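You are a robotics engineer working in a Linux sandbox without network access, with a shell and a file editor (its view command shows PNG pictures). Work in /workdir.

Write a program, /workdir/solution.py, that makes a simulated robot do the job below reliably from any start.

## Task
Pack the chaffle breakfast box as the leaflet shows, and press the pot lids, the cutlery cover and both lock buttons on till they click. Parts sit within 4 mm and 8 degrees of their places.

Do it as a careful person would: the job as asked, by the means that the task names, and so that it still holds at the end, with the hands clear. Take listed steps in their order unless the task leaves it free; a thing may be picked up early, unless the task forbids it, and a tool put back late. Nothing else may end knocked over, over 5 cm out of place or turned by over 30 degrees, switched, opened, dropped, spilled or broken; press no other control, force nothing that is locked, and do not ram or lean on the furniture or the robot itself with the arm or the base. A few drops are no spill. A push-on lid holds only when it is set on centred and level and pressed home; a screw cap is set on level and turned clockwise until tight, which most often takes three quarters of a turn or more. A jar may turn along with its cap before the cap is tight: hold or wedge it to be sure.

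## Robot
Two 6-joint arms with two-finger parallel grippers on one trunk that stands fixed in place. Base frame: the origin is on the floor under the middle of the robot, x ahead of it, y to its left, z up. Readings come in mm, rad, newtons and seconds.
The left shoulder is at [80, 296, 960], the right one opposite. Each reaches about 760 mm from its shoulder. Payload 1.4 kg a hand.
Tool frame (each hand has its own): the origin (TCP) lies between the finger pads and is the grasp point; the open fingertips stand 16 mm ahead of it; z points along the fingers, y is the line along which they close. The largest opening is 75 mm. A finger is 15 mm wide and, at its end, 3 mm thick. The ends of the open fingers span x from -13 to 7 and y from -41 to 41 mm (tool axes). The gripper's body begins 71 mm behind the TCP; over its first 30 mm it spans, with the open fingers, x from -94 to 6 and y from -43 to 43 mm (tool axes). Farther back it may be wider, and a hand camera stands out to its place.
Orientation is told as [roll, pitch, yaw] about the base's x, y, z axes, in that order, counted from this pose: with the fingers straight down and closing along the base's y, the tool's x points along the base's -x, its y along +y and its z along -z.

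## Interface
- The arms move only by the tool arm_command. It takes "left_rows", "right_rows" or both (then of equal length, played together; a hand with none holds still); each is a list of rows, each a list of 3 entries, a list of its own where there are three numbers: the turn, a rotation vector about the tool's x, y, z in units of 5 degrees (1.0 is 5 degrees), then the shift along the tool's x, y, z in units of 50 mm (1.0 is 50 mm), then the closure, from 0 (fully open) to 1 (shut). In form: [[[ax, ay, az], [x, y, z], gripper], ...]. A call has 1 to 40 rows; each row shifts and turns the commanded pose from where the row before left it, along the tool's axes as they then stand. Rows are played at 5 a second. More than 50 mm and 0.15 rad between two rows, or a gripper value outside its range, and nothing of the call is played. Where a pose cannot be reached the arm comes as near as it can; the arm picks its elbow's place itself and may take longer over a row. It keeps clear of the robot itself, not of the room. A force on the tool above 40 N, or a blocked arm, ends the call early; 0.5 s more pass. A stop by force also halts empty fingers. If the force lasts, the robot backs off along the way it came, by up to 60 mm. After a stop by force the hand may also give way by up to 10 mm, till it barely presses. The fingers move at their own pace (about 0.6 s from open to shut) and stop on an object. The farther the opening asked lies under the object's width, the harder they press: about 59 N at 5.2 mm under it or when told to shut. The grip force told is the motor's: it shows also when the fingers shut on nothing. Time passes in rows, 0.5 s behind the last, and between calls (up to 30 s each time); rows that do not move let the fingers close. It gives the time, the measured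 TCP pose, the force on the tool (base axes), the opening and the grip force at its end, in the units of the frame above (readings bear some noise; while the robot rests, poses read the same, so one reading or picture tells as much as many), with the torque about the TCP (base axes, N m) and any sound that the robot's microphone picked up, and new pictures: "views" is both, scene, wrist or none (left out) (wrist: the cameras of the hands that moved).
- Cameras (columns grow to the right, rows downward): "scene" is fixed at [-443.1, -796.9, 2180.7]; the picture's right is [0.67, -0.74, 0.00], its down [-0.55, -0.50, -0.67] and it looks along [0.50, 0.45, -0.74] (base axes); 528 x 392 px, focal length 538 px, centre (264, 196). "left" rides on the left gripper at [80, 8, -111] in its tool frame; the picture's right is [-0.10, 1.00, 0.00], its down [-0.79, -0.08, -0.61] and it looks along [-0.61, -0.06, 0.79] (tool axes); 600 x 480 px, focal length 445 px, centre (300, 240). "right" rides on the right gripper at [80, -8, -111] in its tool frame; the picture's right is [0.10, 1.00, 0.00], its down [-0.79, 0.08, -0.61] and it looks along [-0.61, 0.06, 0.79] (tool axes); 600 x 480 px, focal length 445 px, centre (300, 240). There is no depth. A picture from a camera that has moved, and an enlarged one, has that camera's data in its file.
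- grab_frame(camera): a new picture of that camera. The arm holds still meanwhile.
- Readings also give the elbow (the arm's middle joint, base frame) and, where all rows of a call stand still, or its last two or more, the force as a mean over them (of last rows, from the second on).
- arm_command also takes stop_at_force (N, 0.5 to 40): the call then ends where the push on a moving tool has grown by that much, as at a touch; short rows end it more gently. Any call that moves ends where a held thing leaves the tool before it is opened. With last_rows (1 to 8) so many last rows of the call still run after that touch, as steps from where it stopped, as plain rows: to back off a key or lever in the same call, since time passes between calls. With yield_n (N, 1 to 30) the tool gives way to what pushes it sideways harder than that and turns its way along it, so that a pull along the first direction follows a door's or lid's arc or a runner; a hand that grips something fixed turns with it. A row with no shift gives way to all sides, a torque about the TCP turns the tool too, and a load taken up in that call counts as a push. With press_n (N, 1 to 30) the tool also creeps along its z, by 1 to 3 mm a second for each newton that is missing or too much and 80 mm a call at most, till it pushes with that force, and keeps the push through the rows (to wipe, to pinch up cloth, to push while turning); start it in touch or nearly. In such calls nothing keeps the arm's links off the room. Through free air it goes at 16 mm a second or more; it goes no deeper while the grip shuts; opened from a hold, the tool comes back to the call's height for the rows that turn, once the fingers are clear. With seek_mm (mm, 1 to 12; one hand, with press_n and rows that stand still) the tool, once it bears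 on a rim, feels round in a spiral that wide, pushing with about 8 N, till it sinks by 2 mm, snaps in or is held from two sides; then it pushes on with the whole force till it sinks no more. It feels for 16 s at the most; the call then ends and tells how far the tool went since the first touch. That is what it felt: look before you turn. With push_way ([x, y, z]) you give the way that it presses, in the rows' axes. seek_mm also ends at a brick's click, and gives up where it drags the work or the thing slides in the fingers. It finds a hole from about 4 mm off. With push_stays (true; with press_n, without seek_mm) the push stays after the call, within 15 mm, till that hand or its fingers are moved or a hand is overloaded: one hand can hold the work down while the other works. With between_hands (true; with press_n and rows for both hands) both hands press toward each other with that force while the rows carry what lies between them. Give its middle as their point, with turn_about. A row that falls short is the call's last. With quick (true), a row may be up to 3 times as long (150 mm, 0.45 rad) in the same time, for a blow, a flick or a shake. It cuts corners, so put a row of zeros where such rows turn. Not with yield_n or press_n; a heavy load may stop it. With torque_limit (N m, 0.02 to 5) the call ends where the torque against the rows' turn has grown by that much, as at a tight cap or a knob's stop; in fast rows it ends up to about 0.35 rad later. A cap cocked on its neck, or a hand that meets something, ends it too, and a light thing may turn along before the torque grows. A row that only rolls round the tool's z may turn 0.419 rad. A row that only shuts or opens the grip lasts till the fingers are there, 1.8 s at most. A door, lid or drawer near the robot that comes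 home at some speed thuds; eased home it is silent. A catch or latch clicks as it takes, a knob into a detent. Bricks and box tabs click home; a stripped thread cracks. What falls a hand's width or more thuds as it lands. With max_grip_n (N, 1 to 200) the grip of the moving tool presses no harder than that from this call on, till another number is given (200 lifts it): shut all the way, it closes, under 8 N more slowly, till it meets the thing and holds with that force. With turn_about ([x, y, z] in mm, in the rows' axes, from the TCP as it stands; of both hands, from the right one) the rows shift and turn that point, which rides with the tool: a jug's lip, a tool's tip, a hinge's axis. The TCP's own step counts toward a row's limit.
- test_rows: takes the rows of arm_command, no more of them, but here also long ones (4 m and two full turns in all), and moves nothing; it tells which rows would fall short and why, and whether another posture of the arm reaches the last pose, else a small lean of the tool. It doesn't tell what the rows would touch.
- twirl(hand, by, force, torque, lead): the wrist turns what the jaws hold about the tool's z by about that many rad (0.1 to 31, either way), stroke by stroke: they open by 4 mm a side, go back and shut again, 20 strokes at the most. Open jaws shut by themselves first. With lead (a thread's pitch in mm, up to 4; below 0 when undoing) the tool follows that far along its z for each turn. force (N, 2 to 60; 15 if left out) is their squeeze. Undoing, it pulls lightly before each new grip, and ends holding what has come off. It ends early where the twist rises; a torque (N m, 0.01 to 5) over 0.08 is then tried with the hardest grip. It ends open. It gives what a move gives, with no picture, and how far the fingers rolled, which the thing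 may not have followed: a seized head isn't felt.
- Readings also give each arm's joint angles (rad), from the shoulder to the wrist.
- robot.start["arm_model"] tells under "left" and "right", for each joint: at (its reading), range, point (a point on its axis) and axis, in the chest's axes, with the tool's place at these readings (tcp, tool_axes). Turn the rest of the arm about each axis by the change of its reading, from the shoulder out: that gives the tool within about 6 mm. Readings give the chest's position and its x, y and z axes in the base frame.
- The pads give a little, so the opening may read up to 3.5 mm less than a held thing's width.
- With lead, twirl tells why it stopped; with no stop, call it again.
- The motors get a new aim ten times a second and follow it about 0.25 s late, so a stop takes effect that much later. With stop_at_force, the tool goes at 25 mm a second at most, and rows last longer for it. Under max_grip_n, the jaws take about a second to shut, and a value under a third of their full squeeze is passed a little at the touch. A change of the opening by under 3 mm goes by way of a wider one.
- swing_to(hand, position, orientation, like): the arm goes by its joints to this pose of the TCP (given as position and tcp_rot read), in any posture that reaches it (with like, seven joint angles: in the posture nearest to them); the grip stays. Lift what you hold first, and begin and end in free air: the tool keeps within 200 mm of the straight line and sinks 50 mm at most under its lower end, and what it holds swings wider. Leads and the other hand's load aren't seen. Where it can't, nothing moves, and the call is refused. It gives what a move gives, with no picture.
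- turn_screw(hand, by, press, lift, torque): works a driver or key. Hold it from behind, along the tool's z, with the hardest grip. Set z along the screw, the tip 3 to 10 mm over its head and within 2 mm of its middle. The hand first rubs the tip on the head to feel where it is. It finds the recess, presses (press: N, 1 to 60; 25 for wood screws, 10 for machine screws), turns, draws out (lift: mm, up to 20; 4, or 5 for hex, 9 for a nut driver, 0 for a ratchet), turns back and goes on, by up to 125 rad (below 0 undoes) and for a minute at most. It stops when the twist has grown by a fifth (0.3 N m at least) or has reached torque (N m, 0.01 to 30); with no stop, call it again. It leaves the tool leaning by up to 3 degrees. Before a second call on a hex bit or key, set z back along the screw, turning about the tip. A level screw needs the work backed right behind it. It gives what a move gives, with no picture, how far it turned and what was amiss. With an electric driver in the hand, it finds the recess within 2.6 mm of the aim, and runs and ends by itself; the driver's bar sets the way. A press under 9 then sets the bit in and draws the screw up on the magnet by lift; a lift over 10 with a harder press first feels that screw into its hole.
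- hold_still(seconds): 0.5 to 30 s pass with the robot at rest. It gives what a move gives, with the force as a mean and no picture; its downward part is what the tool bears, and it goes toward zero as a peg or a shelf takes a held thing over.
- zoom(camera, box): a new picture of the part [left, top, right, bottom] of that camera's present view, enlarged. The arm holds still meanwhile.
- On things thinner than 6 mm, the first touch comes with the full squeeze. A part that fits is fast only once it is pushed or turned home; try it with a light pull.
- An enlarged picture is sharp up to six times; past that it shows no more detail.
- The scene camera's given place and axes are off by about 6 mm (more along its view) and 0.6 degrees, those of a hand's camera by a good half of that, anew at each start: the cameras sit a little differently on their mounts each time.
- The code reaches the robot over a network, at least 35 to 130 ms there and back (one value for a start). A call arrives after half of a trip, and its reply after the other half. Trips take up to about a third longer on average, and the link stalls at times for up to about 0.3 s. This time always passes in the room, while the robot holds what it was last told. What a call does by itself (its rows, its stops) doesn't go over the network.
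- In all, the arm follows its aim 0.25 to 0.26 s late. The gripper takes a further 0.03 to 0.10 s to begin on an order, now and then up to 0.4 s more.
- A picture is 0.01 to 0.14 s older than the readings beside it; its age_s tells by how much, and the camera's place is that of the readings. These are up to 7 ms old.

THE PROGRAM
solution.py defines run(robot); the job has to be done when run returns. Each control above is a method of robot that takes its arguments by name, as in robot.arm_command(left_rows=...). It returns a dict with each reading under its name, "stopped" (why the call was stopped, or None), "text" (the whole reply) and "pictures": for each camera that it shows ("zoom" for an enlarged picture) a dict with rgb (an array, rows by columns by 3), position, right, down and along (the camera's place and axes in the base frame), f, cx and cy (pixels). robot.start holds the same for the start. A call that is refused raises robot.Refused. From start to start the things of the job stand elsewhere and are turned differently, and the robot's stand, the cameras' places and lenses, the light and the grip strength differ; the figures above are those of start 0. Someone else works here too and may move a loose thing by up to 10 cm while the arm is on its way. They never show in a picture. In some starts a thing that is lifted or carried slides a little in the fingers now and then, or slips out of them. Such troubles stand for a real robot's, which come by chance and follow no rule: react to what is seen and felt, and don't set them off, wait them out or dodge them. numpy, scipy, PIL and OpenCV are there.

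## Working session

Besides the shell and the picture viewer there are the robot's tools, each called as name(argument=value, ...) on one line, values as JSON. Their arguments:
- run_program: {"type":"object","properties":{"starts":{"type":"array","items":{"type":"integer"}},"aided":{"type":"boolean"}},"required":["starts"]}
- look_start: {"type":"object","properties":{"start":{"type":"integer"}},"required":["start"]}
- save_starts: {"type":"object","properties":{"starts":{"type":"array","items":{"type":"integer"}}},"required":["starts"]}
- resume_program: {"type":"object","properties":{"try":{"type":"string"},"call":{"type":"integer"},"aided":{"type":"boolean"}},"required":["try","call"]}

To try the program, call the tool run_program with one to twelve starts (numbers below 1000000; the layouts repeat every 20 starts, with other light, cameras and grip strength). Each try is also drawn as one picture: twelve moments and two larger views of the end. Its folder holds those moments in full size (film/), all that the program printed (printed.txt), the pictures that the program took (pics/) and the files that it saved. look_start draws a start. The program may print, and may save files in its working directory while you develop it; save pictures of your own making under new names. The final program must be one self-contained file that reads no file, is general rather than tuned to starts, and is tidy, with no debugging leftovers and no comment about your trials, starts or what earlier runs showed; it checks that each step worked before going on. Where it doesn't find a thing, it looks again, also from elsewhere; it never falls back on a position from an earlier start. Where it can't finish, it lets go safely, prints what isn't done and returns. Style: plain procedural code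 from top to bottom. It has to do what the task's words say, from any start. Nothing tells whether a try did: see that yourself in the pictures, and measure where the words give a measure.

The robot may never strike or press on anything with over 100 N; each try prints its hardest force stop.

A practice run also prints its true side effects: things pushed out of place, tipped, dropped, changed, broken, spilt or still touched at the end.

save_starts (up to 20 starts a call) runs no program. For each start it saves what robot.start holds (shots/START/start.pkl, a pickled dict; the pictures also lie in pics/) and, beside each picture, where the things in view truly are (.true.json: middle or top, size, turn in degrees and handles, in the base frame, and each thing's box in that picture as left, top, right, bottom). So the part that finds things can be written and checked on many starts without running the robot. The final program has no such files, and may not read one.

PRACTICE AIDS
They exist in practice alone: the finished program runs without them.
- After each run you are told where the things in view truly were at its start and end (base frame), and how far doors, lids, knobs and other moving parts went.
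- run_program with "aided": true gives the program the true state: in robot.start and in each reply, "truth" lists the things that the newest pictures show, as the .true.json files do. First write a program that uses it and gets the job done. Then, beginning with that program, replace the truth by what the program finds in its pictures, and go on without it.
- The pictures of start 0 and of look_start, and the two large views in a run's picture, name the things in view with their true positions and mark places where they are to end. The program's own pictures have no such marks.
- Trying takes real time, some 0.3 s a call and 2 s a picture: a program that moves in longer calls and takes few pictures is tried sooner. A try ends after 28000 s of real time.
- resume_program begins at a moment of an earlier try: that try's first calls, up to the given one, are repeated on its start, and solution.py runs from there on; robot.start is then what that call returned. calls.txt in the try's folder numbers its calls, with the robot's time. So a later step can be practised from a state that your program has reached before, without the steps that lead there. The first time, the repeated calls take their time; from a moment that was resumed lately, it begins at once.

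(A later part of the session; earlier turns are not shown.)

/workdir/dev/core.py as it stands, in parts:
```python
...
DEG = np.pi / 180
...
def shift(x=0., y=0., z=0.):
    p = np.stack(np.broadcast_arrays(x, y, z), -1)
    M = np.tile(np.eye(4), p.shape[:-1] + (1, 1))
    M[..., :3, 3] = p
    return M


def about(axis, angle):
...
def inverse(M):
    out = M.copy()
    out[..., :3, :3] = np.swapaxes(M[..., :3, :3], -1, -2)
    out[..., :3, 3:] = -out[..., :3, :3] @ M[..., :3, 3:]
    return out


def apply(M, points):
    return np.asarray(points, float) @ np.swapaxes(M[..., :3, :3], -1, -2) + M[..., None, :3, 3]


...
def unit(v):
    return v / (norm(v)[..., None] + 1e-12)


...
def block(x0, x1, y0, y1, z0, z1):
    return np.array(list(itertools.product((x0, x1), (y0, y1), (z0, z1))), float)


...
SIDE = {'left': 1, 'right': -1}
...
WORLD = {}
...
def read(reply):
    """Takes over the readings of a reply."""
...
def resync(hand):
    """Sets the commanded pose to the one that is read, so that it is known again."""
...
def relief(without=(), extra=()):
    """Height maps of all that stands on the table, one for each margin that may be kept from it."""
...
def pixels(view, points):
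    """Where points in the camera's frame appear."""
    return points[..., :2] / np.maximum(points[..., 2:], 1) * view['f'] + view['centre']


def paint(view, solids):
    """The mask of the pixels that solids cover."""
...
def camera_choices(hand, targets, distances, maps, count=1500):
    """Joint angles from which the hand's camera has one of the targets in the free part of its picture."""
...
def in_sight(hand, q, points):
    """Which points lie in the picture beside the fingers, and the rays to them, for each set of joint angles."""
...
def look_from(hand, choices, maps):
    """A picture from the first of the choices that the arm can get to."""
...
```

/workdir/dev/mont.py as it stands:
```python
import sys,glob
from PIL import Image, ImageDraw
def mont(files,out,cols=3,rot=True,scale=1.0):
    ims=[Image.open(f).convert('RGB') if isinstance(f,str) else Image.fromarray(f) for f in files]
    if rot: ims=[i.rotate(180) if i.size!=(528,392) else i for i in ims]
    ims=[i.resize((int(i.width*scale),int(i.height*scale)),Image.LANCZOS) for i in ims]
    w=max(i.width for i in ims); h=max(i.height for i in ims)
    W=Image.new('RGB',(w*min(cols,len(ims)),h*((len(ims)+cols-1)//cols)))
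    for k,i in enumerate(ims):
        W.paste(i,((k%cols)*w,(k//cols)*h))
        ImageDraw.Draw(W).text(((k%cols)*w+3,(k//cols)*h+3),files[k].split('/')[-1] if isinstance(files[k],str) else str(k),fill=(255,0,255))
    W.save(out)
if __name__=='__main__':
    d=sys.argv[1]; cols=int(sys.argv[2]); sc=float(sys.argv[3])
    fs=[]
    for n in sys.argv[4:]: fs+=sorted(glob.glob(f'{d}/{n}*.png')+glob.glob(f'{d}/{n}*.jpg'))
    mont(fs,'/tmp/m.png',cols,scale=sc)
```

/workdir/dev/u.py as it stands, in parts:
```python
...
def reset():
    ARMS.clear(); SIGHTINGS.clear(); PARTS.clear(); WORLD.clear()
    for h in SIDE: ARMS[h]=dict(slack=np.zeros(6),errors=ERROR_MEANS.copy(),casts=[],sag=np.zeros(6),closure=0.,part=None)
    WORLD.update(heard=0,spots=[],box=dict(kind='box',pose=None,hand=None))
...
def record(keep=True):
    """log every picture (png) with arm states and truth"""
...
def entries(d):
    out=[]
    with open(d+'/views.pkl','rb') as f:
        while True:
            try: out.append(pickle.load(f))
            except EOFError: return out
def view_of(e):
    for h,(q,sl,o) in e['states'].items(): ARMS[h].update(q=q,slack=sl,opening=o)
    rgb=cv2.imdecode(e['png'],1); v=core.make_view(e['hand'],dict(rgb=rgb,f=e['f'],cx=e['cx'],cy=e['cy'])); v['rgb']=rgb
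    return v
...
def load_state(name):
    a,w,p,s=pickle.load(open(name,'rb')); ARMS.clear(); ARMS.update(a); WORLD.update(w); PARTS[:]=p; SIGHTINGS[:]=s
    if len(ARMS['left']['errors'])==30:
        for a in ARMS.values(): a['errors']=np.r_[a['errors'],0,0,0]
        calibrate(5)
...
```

View /tmp/m.png

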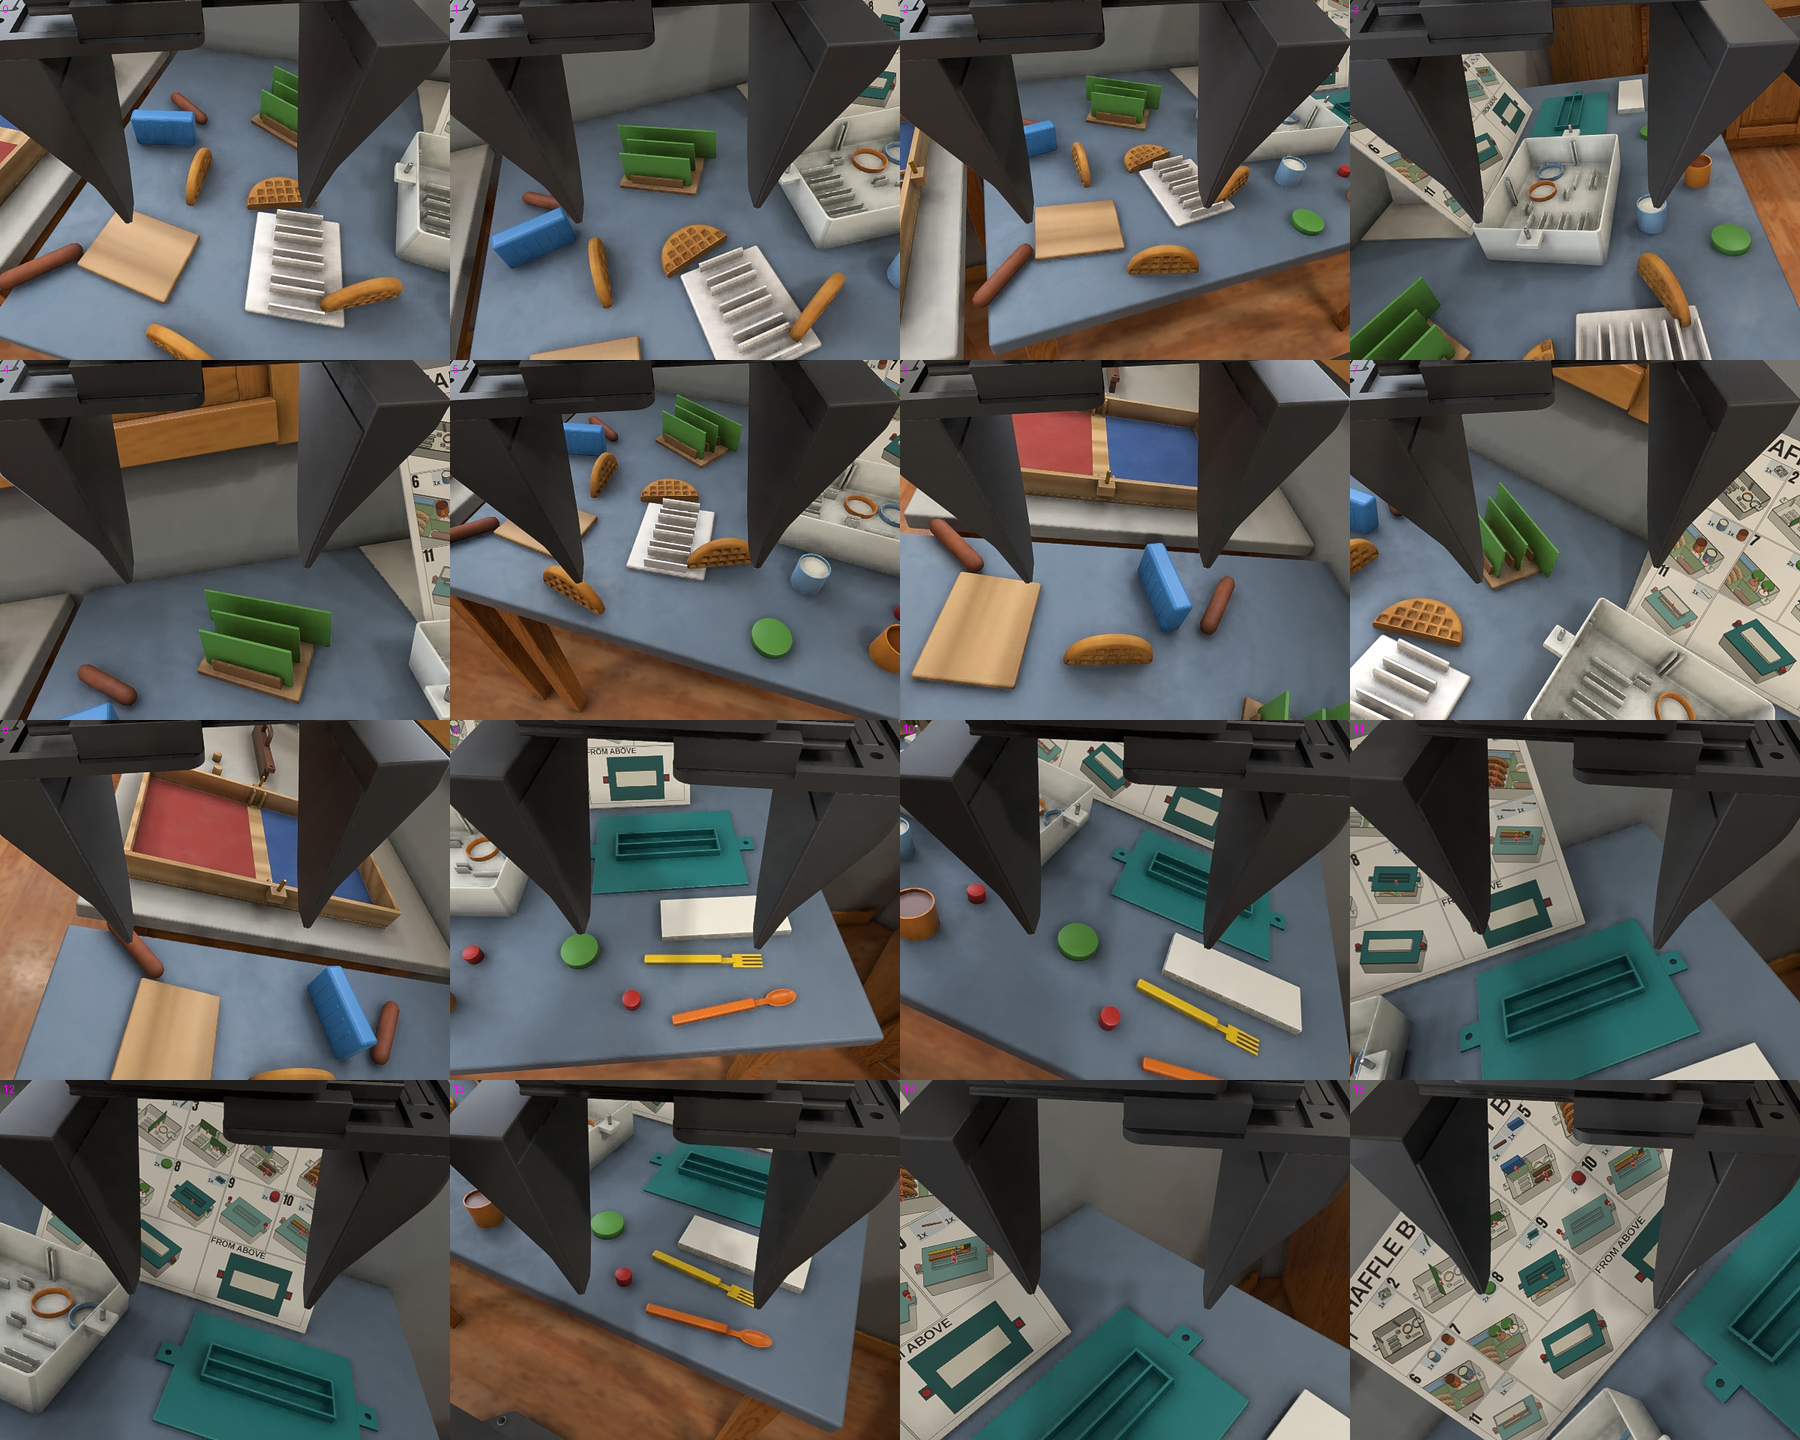

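```bash
cd /workdir && ls runs/005_start3/pics runs/005_start16/pics | head -80; cat dev/gf2.py
```

```text
runs/005_start16/pics:
000_left.json
000_left.png
000_right.json
000_right.png
000_scene.json
000_scene.png
001_left.json
001_left.png
002_zoom.json
002_zoom.png
003_zoom.json
003_zoom.png
004_zoom.json
004_zoom.png
005_zoom.json
005_zoom.png
008_right.json
008_right.png
009_zoom.json
009_zoom.png
010_zoom.json
010_zoom.png
011_zoom.json
011_zoom.png
012_zoom.json
012_zoom.png
013_right.json
013_right.png
014_zoom.json
014_zoom.png
015_zoom.json
015_zoom.png
016_zoom.json
016_zoom.png
017_zoom.json
017_zoom.png
019_right.json
019_right.png
020_zoom.json
020_zoom.png
021_zoom.json
021_zoom.png
022_right.json
022_right.png
023_zoom.json
023_zoom.png
024_zoom.json
024_zoom.png
025_right.json
025_right.png
027_zoom.json
027_zoom.png
028_zoom.json
028_zoom.png
029_right.json
029_right.png
030_zoom.json
030_zoom.png
031_zoom.json
031_zoom.png
032_right.json
032_right.png
033_zoom.json
033_zoom.png
034_zoom.json
034_zoom.png
035_right.json
035_right.png
037_zoom.json
037_zoom.png
038_zoom.json
038_zoom.png
039_right.json
039_right.png
040_zoom.json
040_zoom.png
041_zoom.json
041_zoom.png
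042_right.json
from gf import *
import sys
reset(); load_state('../runs/009_start3/state.pkl')
G=WORLD['box']['pose']@inverse(shift(556,-47,740)@about(2,-89*DEG))
def at(x,y,yaw,z=740): return G@shift(x,y,z)@about(2,yaw*DEG)
def own(p,extra=(),col=None): return p,[(c,col) for c in p]+[(c,None) for c in extra]
def cover(P): return own([block(-P['a'],P['a'],-P['b'],P['b'],0,P['h'])],[panel(-P['a2'],P['a2'],-P['b2'],P['b2'],P['h'])],'white')
def lid(P):
    a,b,t=P['a'],P['b'],P['t']; A,B,H,w,m=P['A'],P['B'],P['H'],P['w'],P['m']
    pcs=[block(-a,a,-b,b,0,t)]+[block(s*(a-.5),s*P['tx'],-P['ty'],P['ty'],0,P['tt']) for s in(1,-1)]+[block(-A,A,-B,B,t,H)]
    return own(pcs,[disc(P['hr'],(P['tt'],),s*P['hx']) for s in(1,-1)]+[panel(-A+w,A-w,s*m/2,s*(B-w),H) for s in(1,-1)]+[panel(-A,A,-B,B,H)])
def pot(P): return own([disc(P['r'],(0,P['h']))],[disc(P['ri'],(P['h'],))],P['col'])
def ice(P): r=P['r']; return own([rounded(block(-P['L']/2+r,P['L']/2-r,-P['t']/2+r,P['t']/2-r,r,P['h']-r),r)],col='blue')
def box(P):
    a,b,wall,H,F=P['a'],P['b'],P['wall'],P['H'],P['F']
    def sl(x,y,L,g,t,top): R=slot(x,y,L,g,t,top); [np.put(r[:,2],np.nonzero(r[:,2]==3)[0],F) for r in R]; return R
    ribs=[r for k in range(4) for r in sl(P['cx'],P['cy']-k*P['cp'],P['cl'],P['cg'],P['ct'],P['ch'])]
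    ribs+=[r for y in(P['s1'],P['s2']) for r in sl(P['sx'],y,P['sl'],P['sg'],P['ct'],P['sh'])]
    for s,y in((-1,P['d1']),(1,P['d2'])):
        ribs+=sl(s*P['fx'],y,P['fl'],P['g'],P['gt'],P['fh'])+sl(s*(a-wall-P['wl']/2),y,P['wl'],P['g'],P['gt'],P['wh'])
        ribs+=[r[:,[1,0,2]] for r in sl(s*(b-wall-P['wl']/2),0,P['wl'],P['g'],P['gt'],P['wh'])]
    tabs=[rounded(block(s*(a-1),s*(P['tx']-1.2),1.2-P['ty'],P['ty']-1.2,P['t0']+1.2,P['t1']-1.2),1.2) for s in(1,-1)]
    pins=[np.vstack([disc(P['pr'],(P['t1'],P['p1']),s*P['px'],n=12),disc(P['pr2'],(P['p2'],),s*P['px'],n=12)]) for s in(1,-1)]
    rings=[disc(P['rr'],(F,P['rh']),x,P['ry']) for x in(P['r1'],P['r2'])]
    walls=[block(-a+2,a-2,s*(b-wall+.3),s*(b-.4),.5,H-.5) for s in(1,-1)]+[block(s*(a-wall+.3),s*(a-.4),-b+2,b-2,.5,H-.5) for s in(1,-1)]
    e,e0=P['e'],P['e0']
    shell=np.vstack([tub(a-k,b-k,P['cr']-k,(z,)) for k,z in((e0,0),(.3*e0,.3*e0),(0,e0),(0,H-e),(.3*e,H-.3*e),(e,H))])
    ol=[(shell,'white'),(tub(a-P['w2'],b-P['w2'],4,(H-.4,)),None)]+list(zip(rings+tabs,('orange','pale blue','white','white')))+[(c,None) for c in pins+ribs]
    return walls+ribs+tabs+pins,ol
J=dict(ice=('ice pack',ice,dict(L=92,t=22.5,h=53,r=4),at(790,367,100)),
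 syrup=('syrup pot',pot,dict(r=19,h=38,ri=17.4,col='orange'),at(362,-127,0)),cheese=('cream cheese pot',pot,dict(r=19,h=38,ri=17.4,col='pale blue'),at(370,42,0)),
 cover=('cover',cover,dict(a=83,b=28,h=12,a2=82.5,b2=27.5),None),
 lid=('breakfast box lid',lid,dict(a=111.4,b=82.6,t=4,A=77.8,B=24.6,H=17,w=2.5,m=2.7,tx=134.5,ty=13.3,tt=5,hr=3.8,hx=123.6),at(598,-350,-90)),
 box=('breakfast box',box,dict(a=111.5,b=83,wall=2.5,w2=2.5,H=61.3,F=3,cx=-55.3,cy=26,cp=28,cl=50.3,cg=15.5,ct=2.4,ch=18,s1=-28,s2=-62,sx=55.6,sl=40,sg=22.1,sh=12,d1=48,d2=-5,fx=17.2,fl=17.6,g=4,gt=2.9,fh=18,wl=6.4,wh=55.2,tx=134.4,ty=13.8,t0=53.5,t1=61.2,pr=3,pr2=1.6,p1=74,p2=77,px=123.6,rr=23.3,rh=10,ry=38.5,r1=29.6,r2=81.7,e=1,e0=1.5,cr=7),WORLD['box']['pose']))
ims=[]
for k in sys.argv[1:]:
    tag,b,par,pose=J[k]; V=load('zoom '+tag); N=load('close '+tag); shape=kind('white',b(par)[0],outlines=b(par)[1])
    if pose is None:
        v=V[0]; m=(colour_map(v,'white')>.5).astype(np.uint8); n,lab,st,ce=cv2.connectedComponentsWithStats(m); c=ce[1+st[1:,4].argmax()]
        pose=shift(*on_plane(v,c,750)[0,:2],740)@about(2,-90*DEG)
    blk=solids_of([dict(kind='box',pose=WORLD['box']['pose'])]) if k!='box' else []
    for t in dict(lid=['lidtab','cover'],box=['ring','pin']).get(k,[]): V+=load('zoom '+t); N+=load('close '+t)
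    for v in N+V: v['slop']=spread_at(pose,1.5,0.2)
    pose=track(shape,pose,N,weights(5,5,2,1,1,3),(14,10,8,6,4,3,2),blk)[0]
    for n,v in zip(N,V):
        M=track(shape,pose,[{**n,'slop':0*n['slop']}],weights(2,2,2,.3,.3,.3),(6,5,4,3,2,2),blk)[0]; v['pose']=pose@inverse(M)@v['pose']
    print(k,end=': '); P,poses,shape=geofit(b,par,pose,V,blockers=blk,fixed=('col','wall','F','a') if k=='box' else ('col',),reaches=(5,3) if k=='box' else (8,5,3))
    ims+=[draw(v,[(shape,M)],blockers=blk) for v,M in zip(V,poses)][:4 if k=='box' else 2]
mont(ims,'/tmp/m_%s.png'%sys.argv[1],4,scale=0.7)
```

```bash
cd /workdir/dev && python3 mont.py ../runs/005_start16/pics 4 0.75 002 003 004 005 009 010 011 012
```

```text
(no output)
```

View /tmp/m.png

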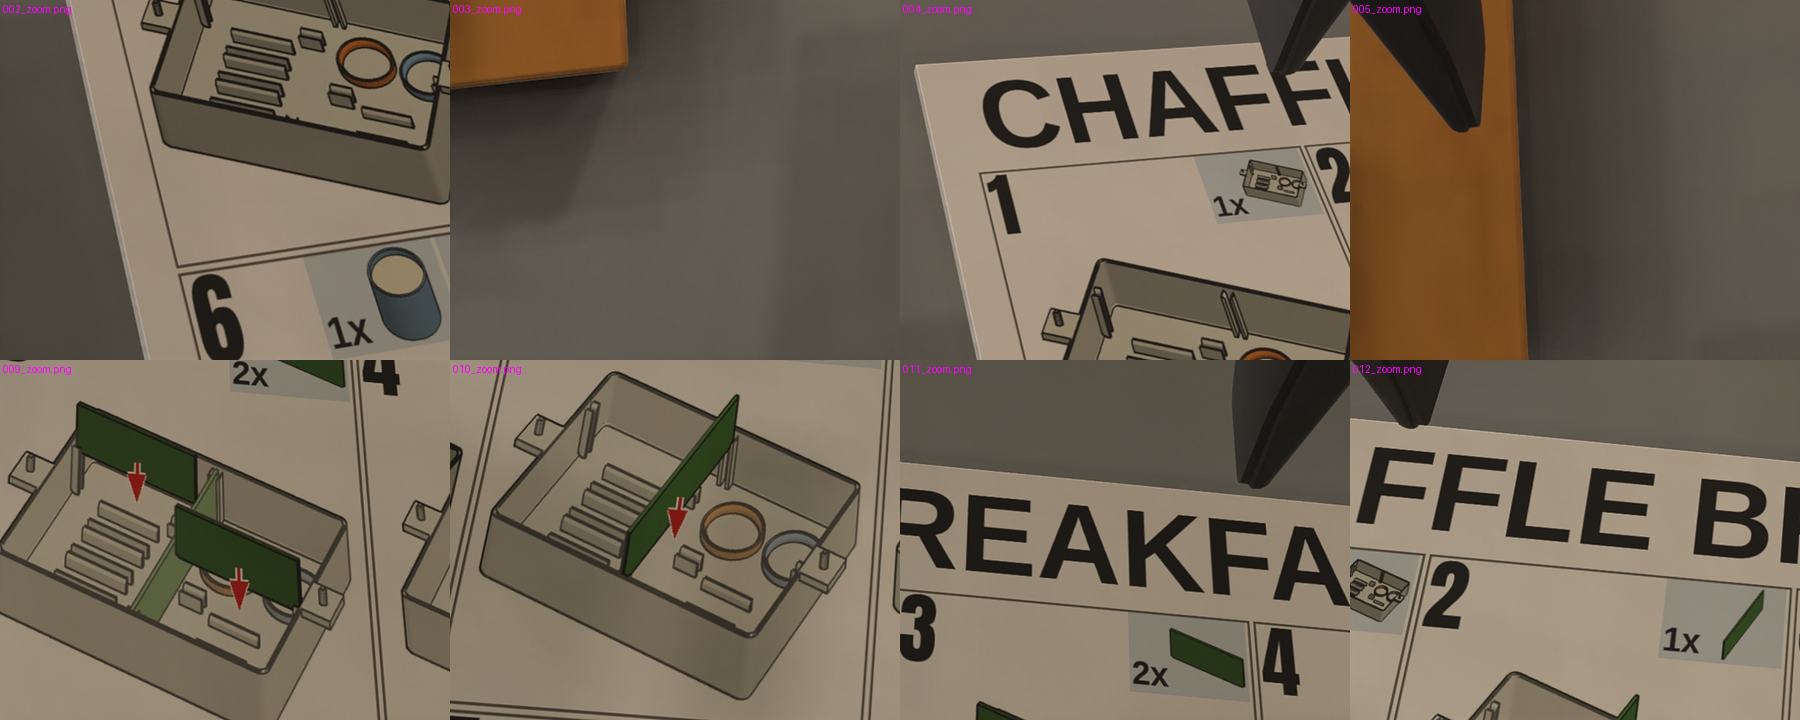

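```bash
cd /workdir/dev && ls ../runs/005_start16/pics/*zoom.png | xargs -n1 basename | tr '\n' ' '; python3 - <<'EOF'
import glob
from mont import mont
fs=sorted(glob.glob('../runs/005_start16/pics/*zoom.png'))[8:]
mont(fs,'/tmp/m.png',7,scale=0.45)
EOF
```

```text
002_zoom.png 003_zoom.png 004_zoom.png 005_zoom.png 009_zoom.png 010_zoom.png 011_zoom.png 012_zoom.png 014_zoom.png 015_zoom.png 016_zoom.png 017_zoom.png 020_zoom.png 021_zoom.png 023_zoom.png 024_zoom.png 027_zoom.png 028_zoom.png 030_zoom.png 031_zoom.png 033_zoom.png 034_zoom.png 037_zoom.png 038_zoom.png 040_zoom.png 041_zoom.png 043_zoom.png 044_zoom.png 047_zoom.png 048_zoom.png 
```

View /tmp/m.png

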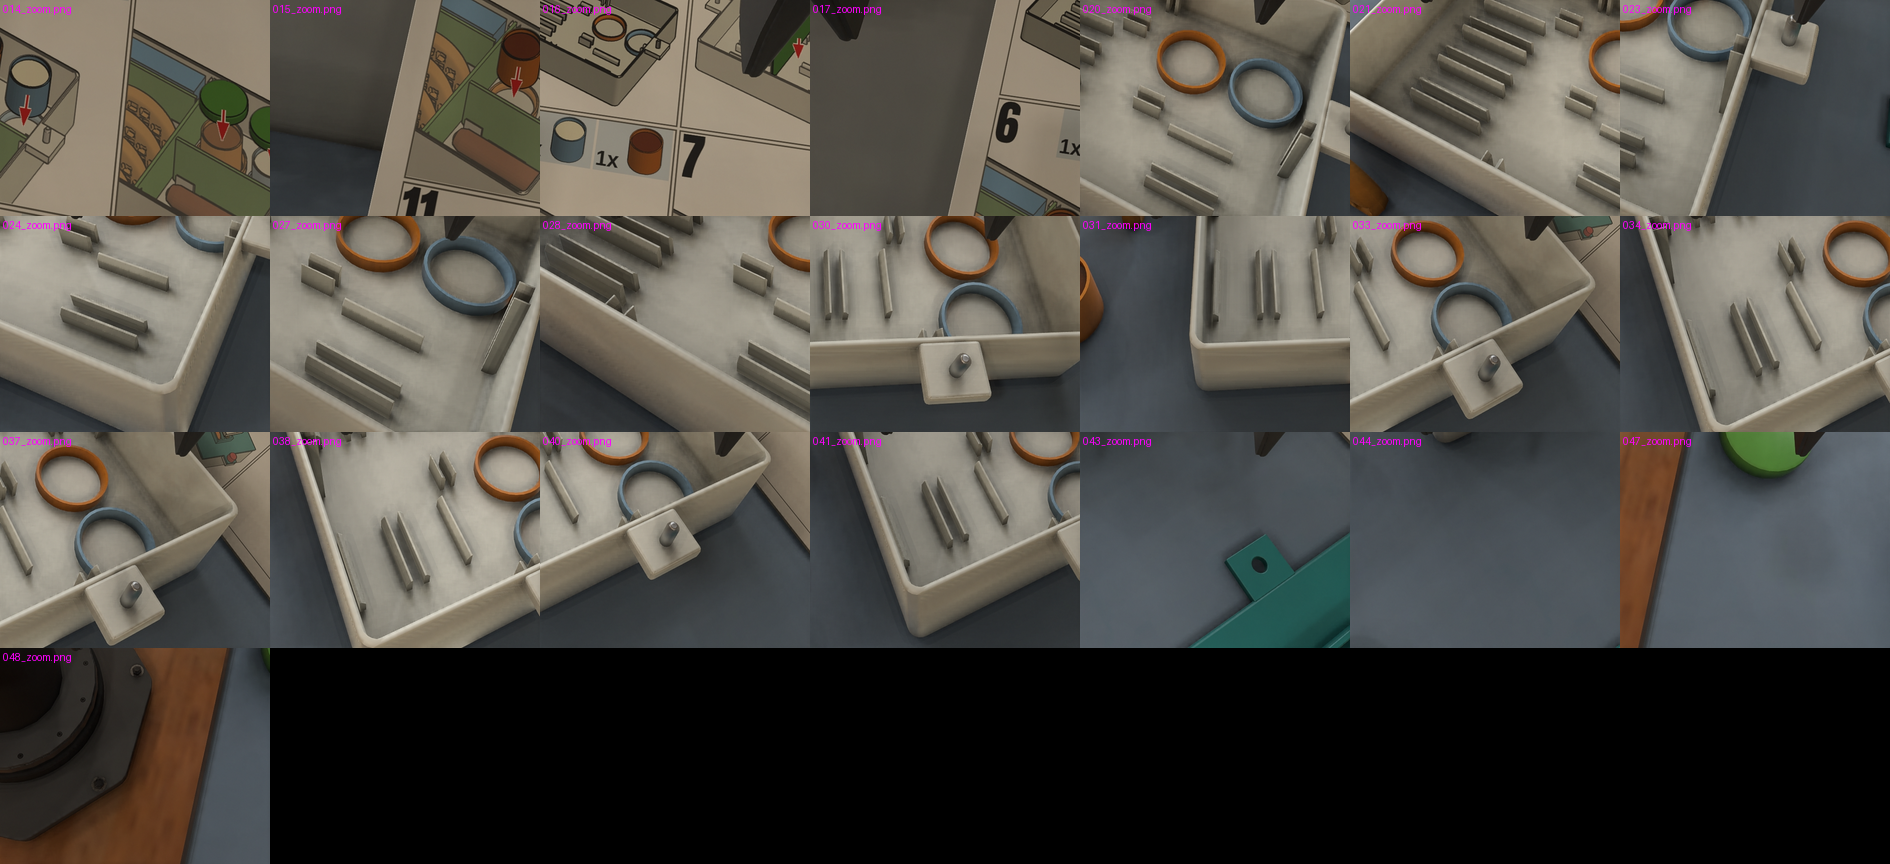

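```bash
cd /workdir/dev && python3 - <<'EOF'
import glob
from mont import mont
fs=sorted(glob.glob('../runs/005_start3/pics/*zoom.png'))[:14]
mont(fs,'/tmp/m.png',5,scale=0.6)
EOF
```

```text
(no output)
```

View /tmp/m.png

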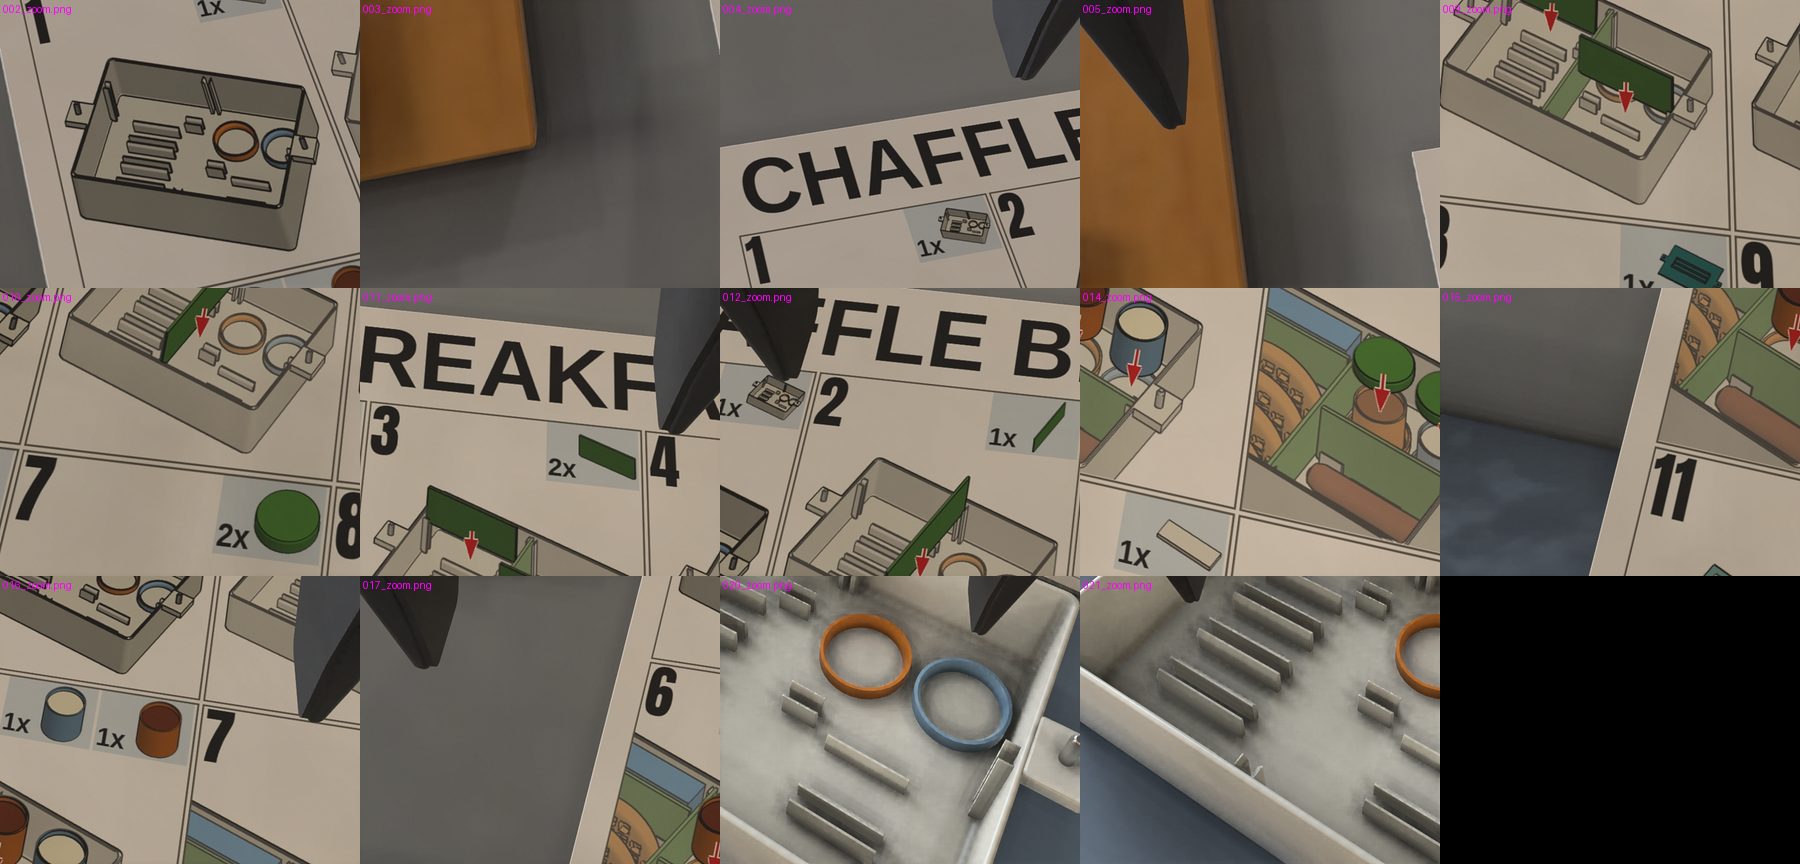

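```bash
cd /workdir && tail -3 runs/009_start3/calls.txt | cut -c1-200; cat > solution.py <<'EOF'
import sys; sys.path.insert(0,'/workdir/dev')
from u import *
import core
def run(robot):
    record()
    load_state('/workdir/runs/009_start3/state.pkl'); WORLD['robot']=robot; core.read(robot.start)
    for h in SIDE: resync(h)
    maps=relief(); h='right'
    for c in ((790,-200,880),(740,-230,800),(740,-60,800),(720,60,780)):
        h='right' if c[1]<0 else 'left'
        q=camera_choices(h,c,(300,420),maps,6000)
        P=np.array(c)+block(-40,40,-70,70,-40,40)
        seen,rays=in_sight(h,q,P); ok=seen.mean(1)>=min(1,np.sort(seen.mean(1))[-30]); q=q[ok]; d=unit(rays[ok].mean(1))
        v=look_from(h,q[np.argsort(-d@[0.75,0,-0.6])],maps)
        u=pixels(v,apply(inverse(v['pose']),[c])[0])
        for dx,dy in ((-1,-1),(1,-1),(-1,1),(1,1)):
            x,y=np.clip(u[0]+dx*70,90,510),np.clip(u[1]+dy*55,72,408)
            robot.zoom(camera=h,box=[int(x-90),int(y-72),int(x+90),int(y+72)])
EOF
```

```text
72 101.8 s grab_frame
73 103.9 s arm_command
74 104.0 s grab_frame
```

resume_program(try="009_start3", call=74)

```text
start 3: the program ran to its end; ended at 125 s after 27 calls; force stops 0; side effects: none; picture: runs/014_start3/film.png
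truly, at the start (base frame, mm): breakfast box middle [556.0, -47.0, 778.0], turned -89.0 degrees; long divider middle [636.0, 182.0, 775.0], turned -103.0 degrees; short divider middle [605.0, 190.0, 775.0], turned -103.0 degrees; short divider middle [574.0, 197.0, 775.0], turned -103.0 degrees; ice pack middle [790.0, 367.0, 766.0], turned 100.0 degrees; chaffle half middle [499.0, 343.0, 763.0], turned 91.0 degrees; chaffle half middle [364.0, 101.0, 763.0], turned 10.0 degrees; chaffle half middle [403.0, 443.0, 763.0], turned -21.0 degrees; chaffle half middle [361.0, 357.0, 769.0], turned 173.0 degrees; sausage link middle [343.0, 296.0, 750.0], turned -7.0 degrees; sausage link middle [545.0, 420.0, 750.0], turned 101.0 degrees; syrup pot middle [362.0, -127.0, 759.0], turned 49.0 degrees; cream cheese pot middle [370.0, 42.0, 759.0], turned 81.0 degrees; breakfast box lid middle [598.0, -350.0, 748.0], turned -90.0 degrees; travel fork middle [398.0, -430.0, 744.0], turned -94.0 degrees; travel spoon middle [331.0, -376.0, 744.0], turned -92.0 degrees
truly, at the end (base frame, mm): breakfast box middle [556.0, -47.0, 778.0], turned -89.0 degrees; long divider middle [636.0, 182.0, 775.0], turned -103.0 degrees; short divider middle [605.0, 190.0, 775.0], turned -103.0 degrees; short divider middle [574.0, 197.0, 775.0], turned -103.0 degrees; ice pack middle [790.0, 367.0, 766.0], turned 100.0 degrees; chaffle half middle [499.0, 343.0, 763.0], turned 91.0 degrees; chaffle half middle [364.0, 101.0, 763.0], turned 10.0 degrees; chaffle half middle [403.0, 443.0, 763.0], turned -21.0 degrees; chaffle half middle [361.0, 357.0, 769.0], turned 173.0 degrees; sausage link middle [343.0, 296.0, 750.0], turned -7.0 degrees; sausage link middle [545.0, 420.0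, 750.0], turned 101.0 degrees; syrup pot middle [362.0, -127.0, 759.0], turned 49.0 degrees; cream cheese pot middle [370.0, 42.0, 759.0], turned 81.0 degrees; breakfast box lid middle [598.0, -350.0, 748.0], turned -90.0 degrees; travel fork middle [398.0, -430.0, 744.0], turned -94.0 degrees; pot lid middle [388.0, -51.0, 745.0], turned -171.0 degrees
```

```bash
cd /workdir/dev && python3 - <<'EOF'
import glob
from mont import mont
fs=sorted(glob.glob('../runs/014_start3/pics/*zoom.png'))
print(len(fs))
mont(fs,'/tmp/m.png',4,scale=0.7)
EOF
```

```text
16
```

View /tmp/m.png

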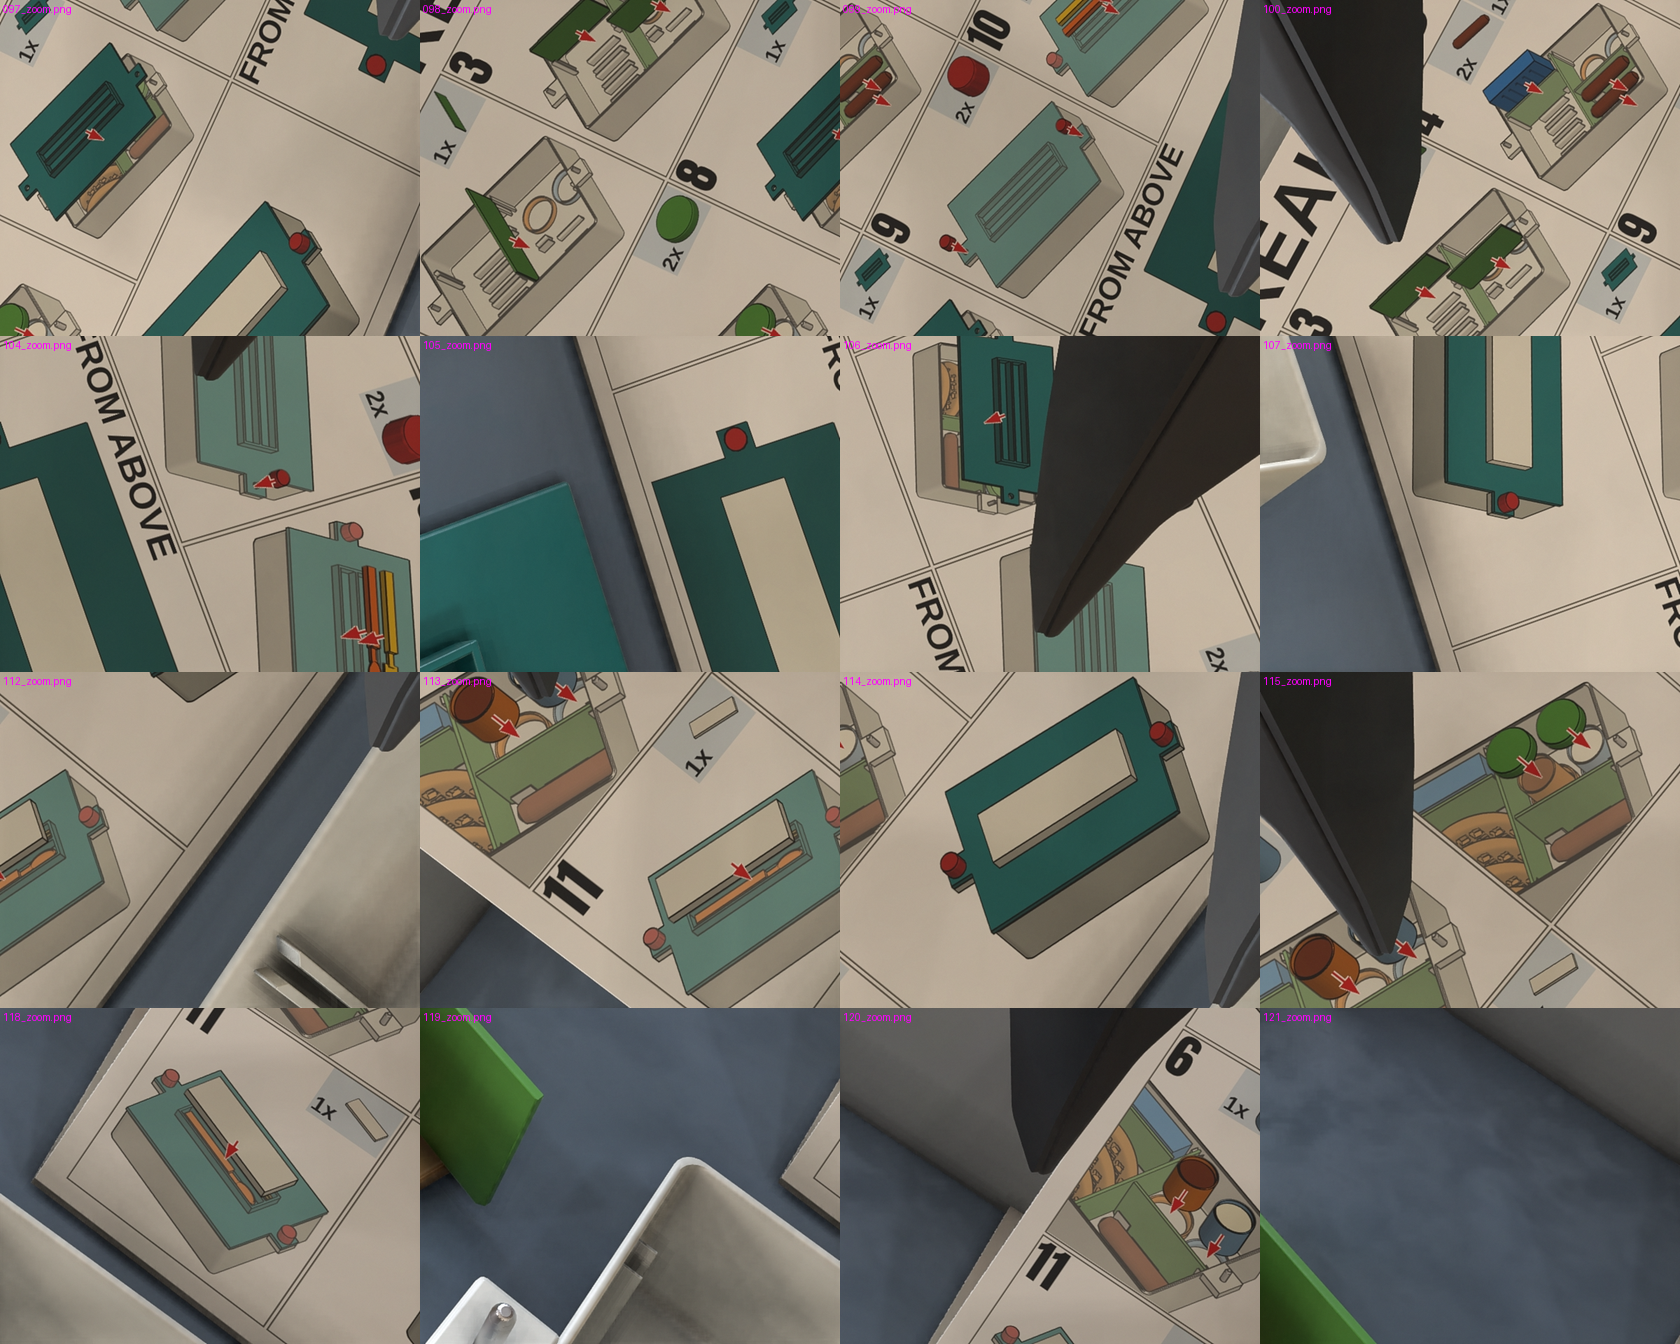

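```bash
cd /workdir/dev && rm geo3b.pkl geo3c.pkl && cat gf.py && cat > rect.py <<'EOF'
from u import *
import sys
def rect(V,cx,cy,z,yaw=0,half=90,s=2.5):
    n=int(2*half*s); g=(np.arange(n)+.5)/s-half
    X,Y=np.meshgrid(g,-g); P=apply(shift(cx,cy,z)@about(2,yaw*DEG),np.c_[X.ravel(),Y.ravel(),0*X.ravel()])
    out=[]
    for v in V:
        C=apply(inverse(v['pose']),P); u=pixels(v,C).reshape(n,n,2).astype(np.float32)
        m=1-paint(v,v['robot']); vis=cv2.remap(m,u,None,cv2.INTER_NEAREST)
        if vis[n//4:-n//4,n//4:-n//4].mean()>.9 and C[:,2].min()>50:
            im=cv2.remap(v['rgb'],u,None,cv2.INTER_CUBIC)
            for k in range(-half+10,half,10):
                p=int((k+half)*s); L=12 if k%50==0 else 5
                cv2.line(im,(p,0),(p,L),(255,255,0)); cv2.line(im,(0,p),(L,p),(255,255,0))
            out.append((unit(v['pose'][:3,3]-[cx,cy,z])[2],im))
    return [im for _,im in sorted(out,key=lambda t:-t[0])]
if __name__=='__main__':
    d=sys.argv[1]; reset(); load_state(d+'/state.pkl')
    V=[view_of(e) for e in entries(d)]
    ims=[]
    for a in sys.argv[2:]:
        ims+=rect(V,*map(float,a.split(',')))[:4]
    mont(ims,'/tmp/m.png',4,rot=False)
EOF
python3 rect.py ../runs/013_start4 470,240,747 440,480,749 628,260,748
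```

```text
from u import *
import core
from scipy.optimize import least_squares
def sdist(view,pose,corners,m):
    X=apply(inverse(view['pose'])@pose,corners); u=pixels(view,X); h=ConvexHull(u,qhull_options='QJ')
    d=m@h.equations[:,:2].T+h.equations[:,2]; k=d.argmax(1)
    a,b=h.simplices[k].T; t=np.clip(((m-u[a])*(u[b]-u[a])).sum(1)/(norm(u[b]-u[a])**2+1e-9),0,1); P=X[a]+t[:,None]*(X[b]-X[a])
    dd=d.max(1); out=norm(m-(u[a]+t[:,None]*(u[b]-u[a]))); dd=np.where(dd>0,out,dd)
    return dd
def geofit(build,par,pose,views,fixed=(),blockers=(),reaches=(10,6,4,3),sig=1.0,vs=(1.0,0.3)):
    names=[k for k in par if k not in fixed]; p0=np.array([par[k] for k in names],float); n=len(names)
    x=np.r_[p0,np.zeros(6*len(views))]
    def un(x): return {**par,**dict(zip(names,x[:n]))},[pose@screw(v) for v in x[n:].reshape(-1,6)]
    for reach in reaches:
        P,poses=un(x); pcs,ol=build(P); shape=kind('white',pcs,outlines=ol); obs=[]
        for i,(v,M) in enumerate(zip(views,poses)):
            for j,o in enumerate(ol):
                pts=outline(v,M,{**shape,'outlines':[o]},list(blockers),5)
                if len(pts)<2: continue
                uu,_=linearised(v,M,pts); way,w=edges(v,uu,pts,reach); ok=w>0.3
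                if ok.any(): obs.append((i,j,(uu+pts[:,3:5]*way[:,None])[ok],w[ok]))
        def res(x):
            P,poses=un(x); _,ol=build(P); V=x[n:].reshape(-1,6)
            return np.concatenate([sdist(views[i],poses[i],ol[j][0],m)*w for i,j,m,w in obs]+[(x[:n]-p0)/sig*0.5,((V-V.mean(0))/([vs[0]]*3+[vs[1]*DEG]*3)).ravel()*1.5,V.mean(0)/([5]*3+[0.02]*3)])
        r=least_squares(res,x,loss='soft_l1',f_scale=0.7,max_nfev=7,x_scale=np.r_[np.ones(n),np.tile([1,1,1,.01,.01,.01],len(views))],diff_step=None,jac=lambda x:np.array([(res(x+e)-f0)/e.sum() for f0 in [res(x)] for e in np.diag(np.r_[np.full(n,.02),np.tile([.02]*3+[2e-4]*3,len(views))])]).T); x=r.x
    P,poses=un(x); sd=np.sqrt(np.diag(np.linalg.pinv(r.jac.T@r.jac)))[:n]
    print(' '.join(f'{k}={P[k]:.2f}({s:.2f})' for k,s in zip(names,sd)),'| mad %.2f'%np.median(abs(r.fun)),'z %.1f'%np.mean([M[2,3] for M in poses]))
    return P,poses,kind('white',build(P)[0],outlines=build(P)[1])
def load(tagname,dirs=('../runs/010_start3','../runs/012_start3')):
    return [view_of(e) for d in dirs for e in entries(d) if e['tag']==tagname]
```

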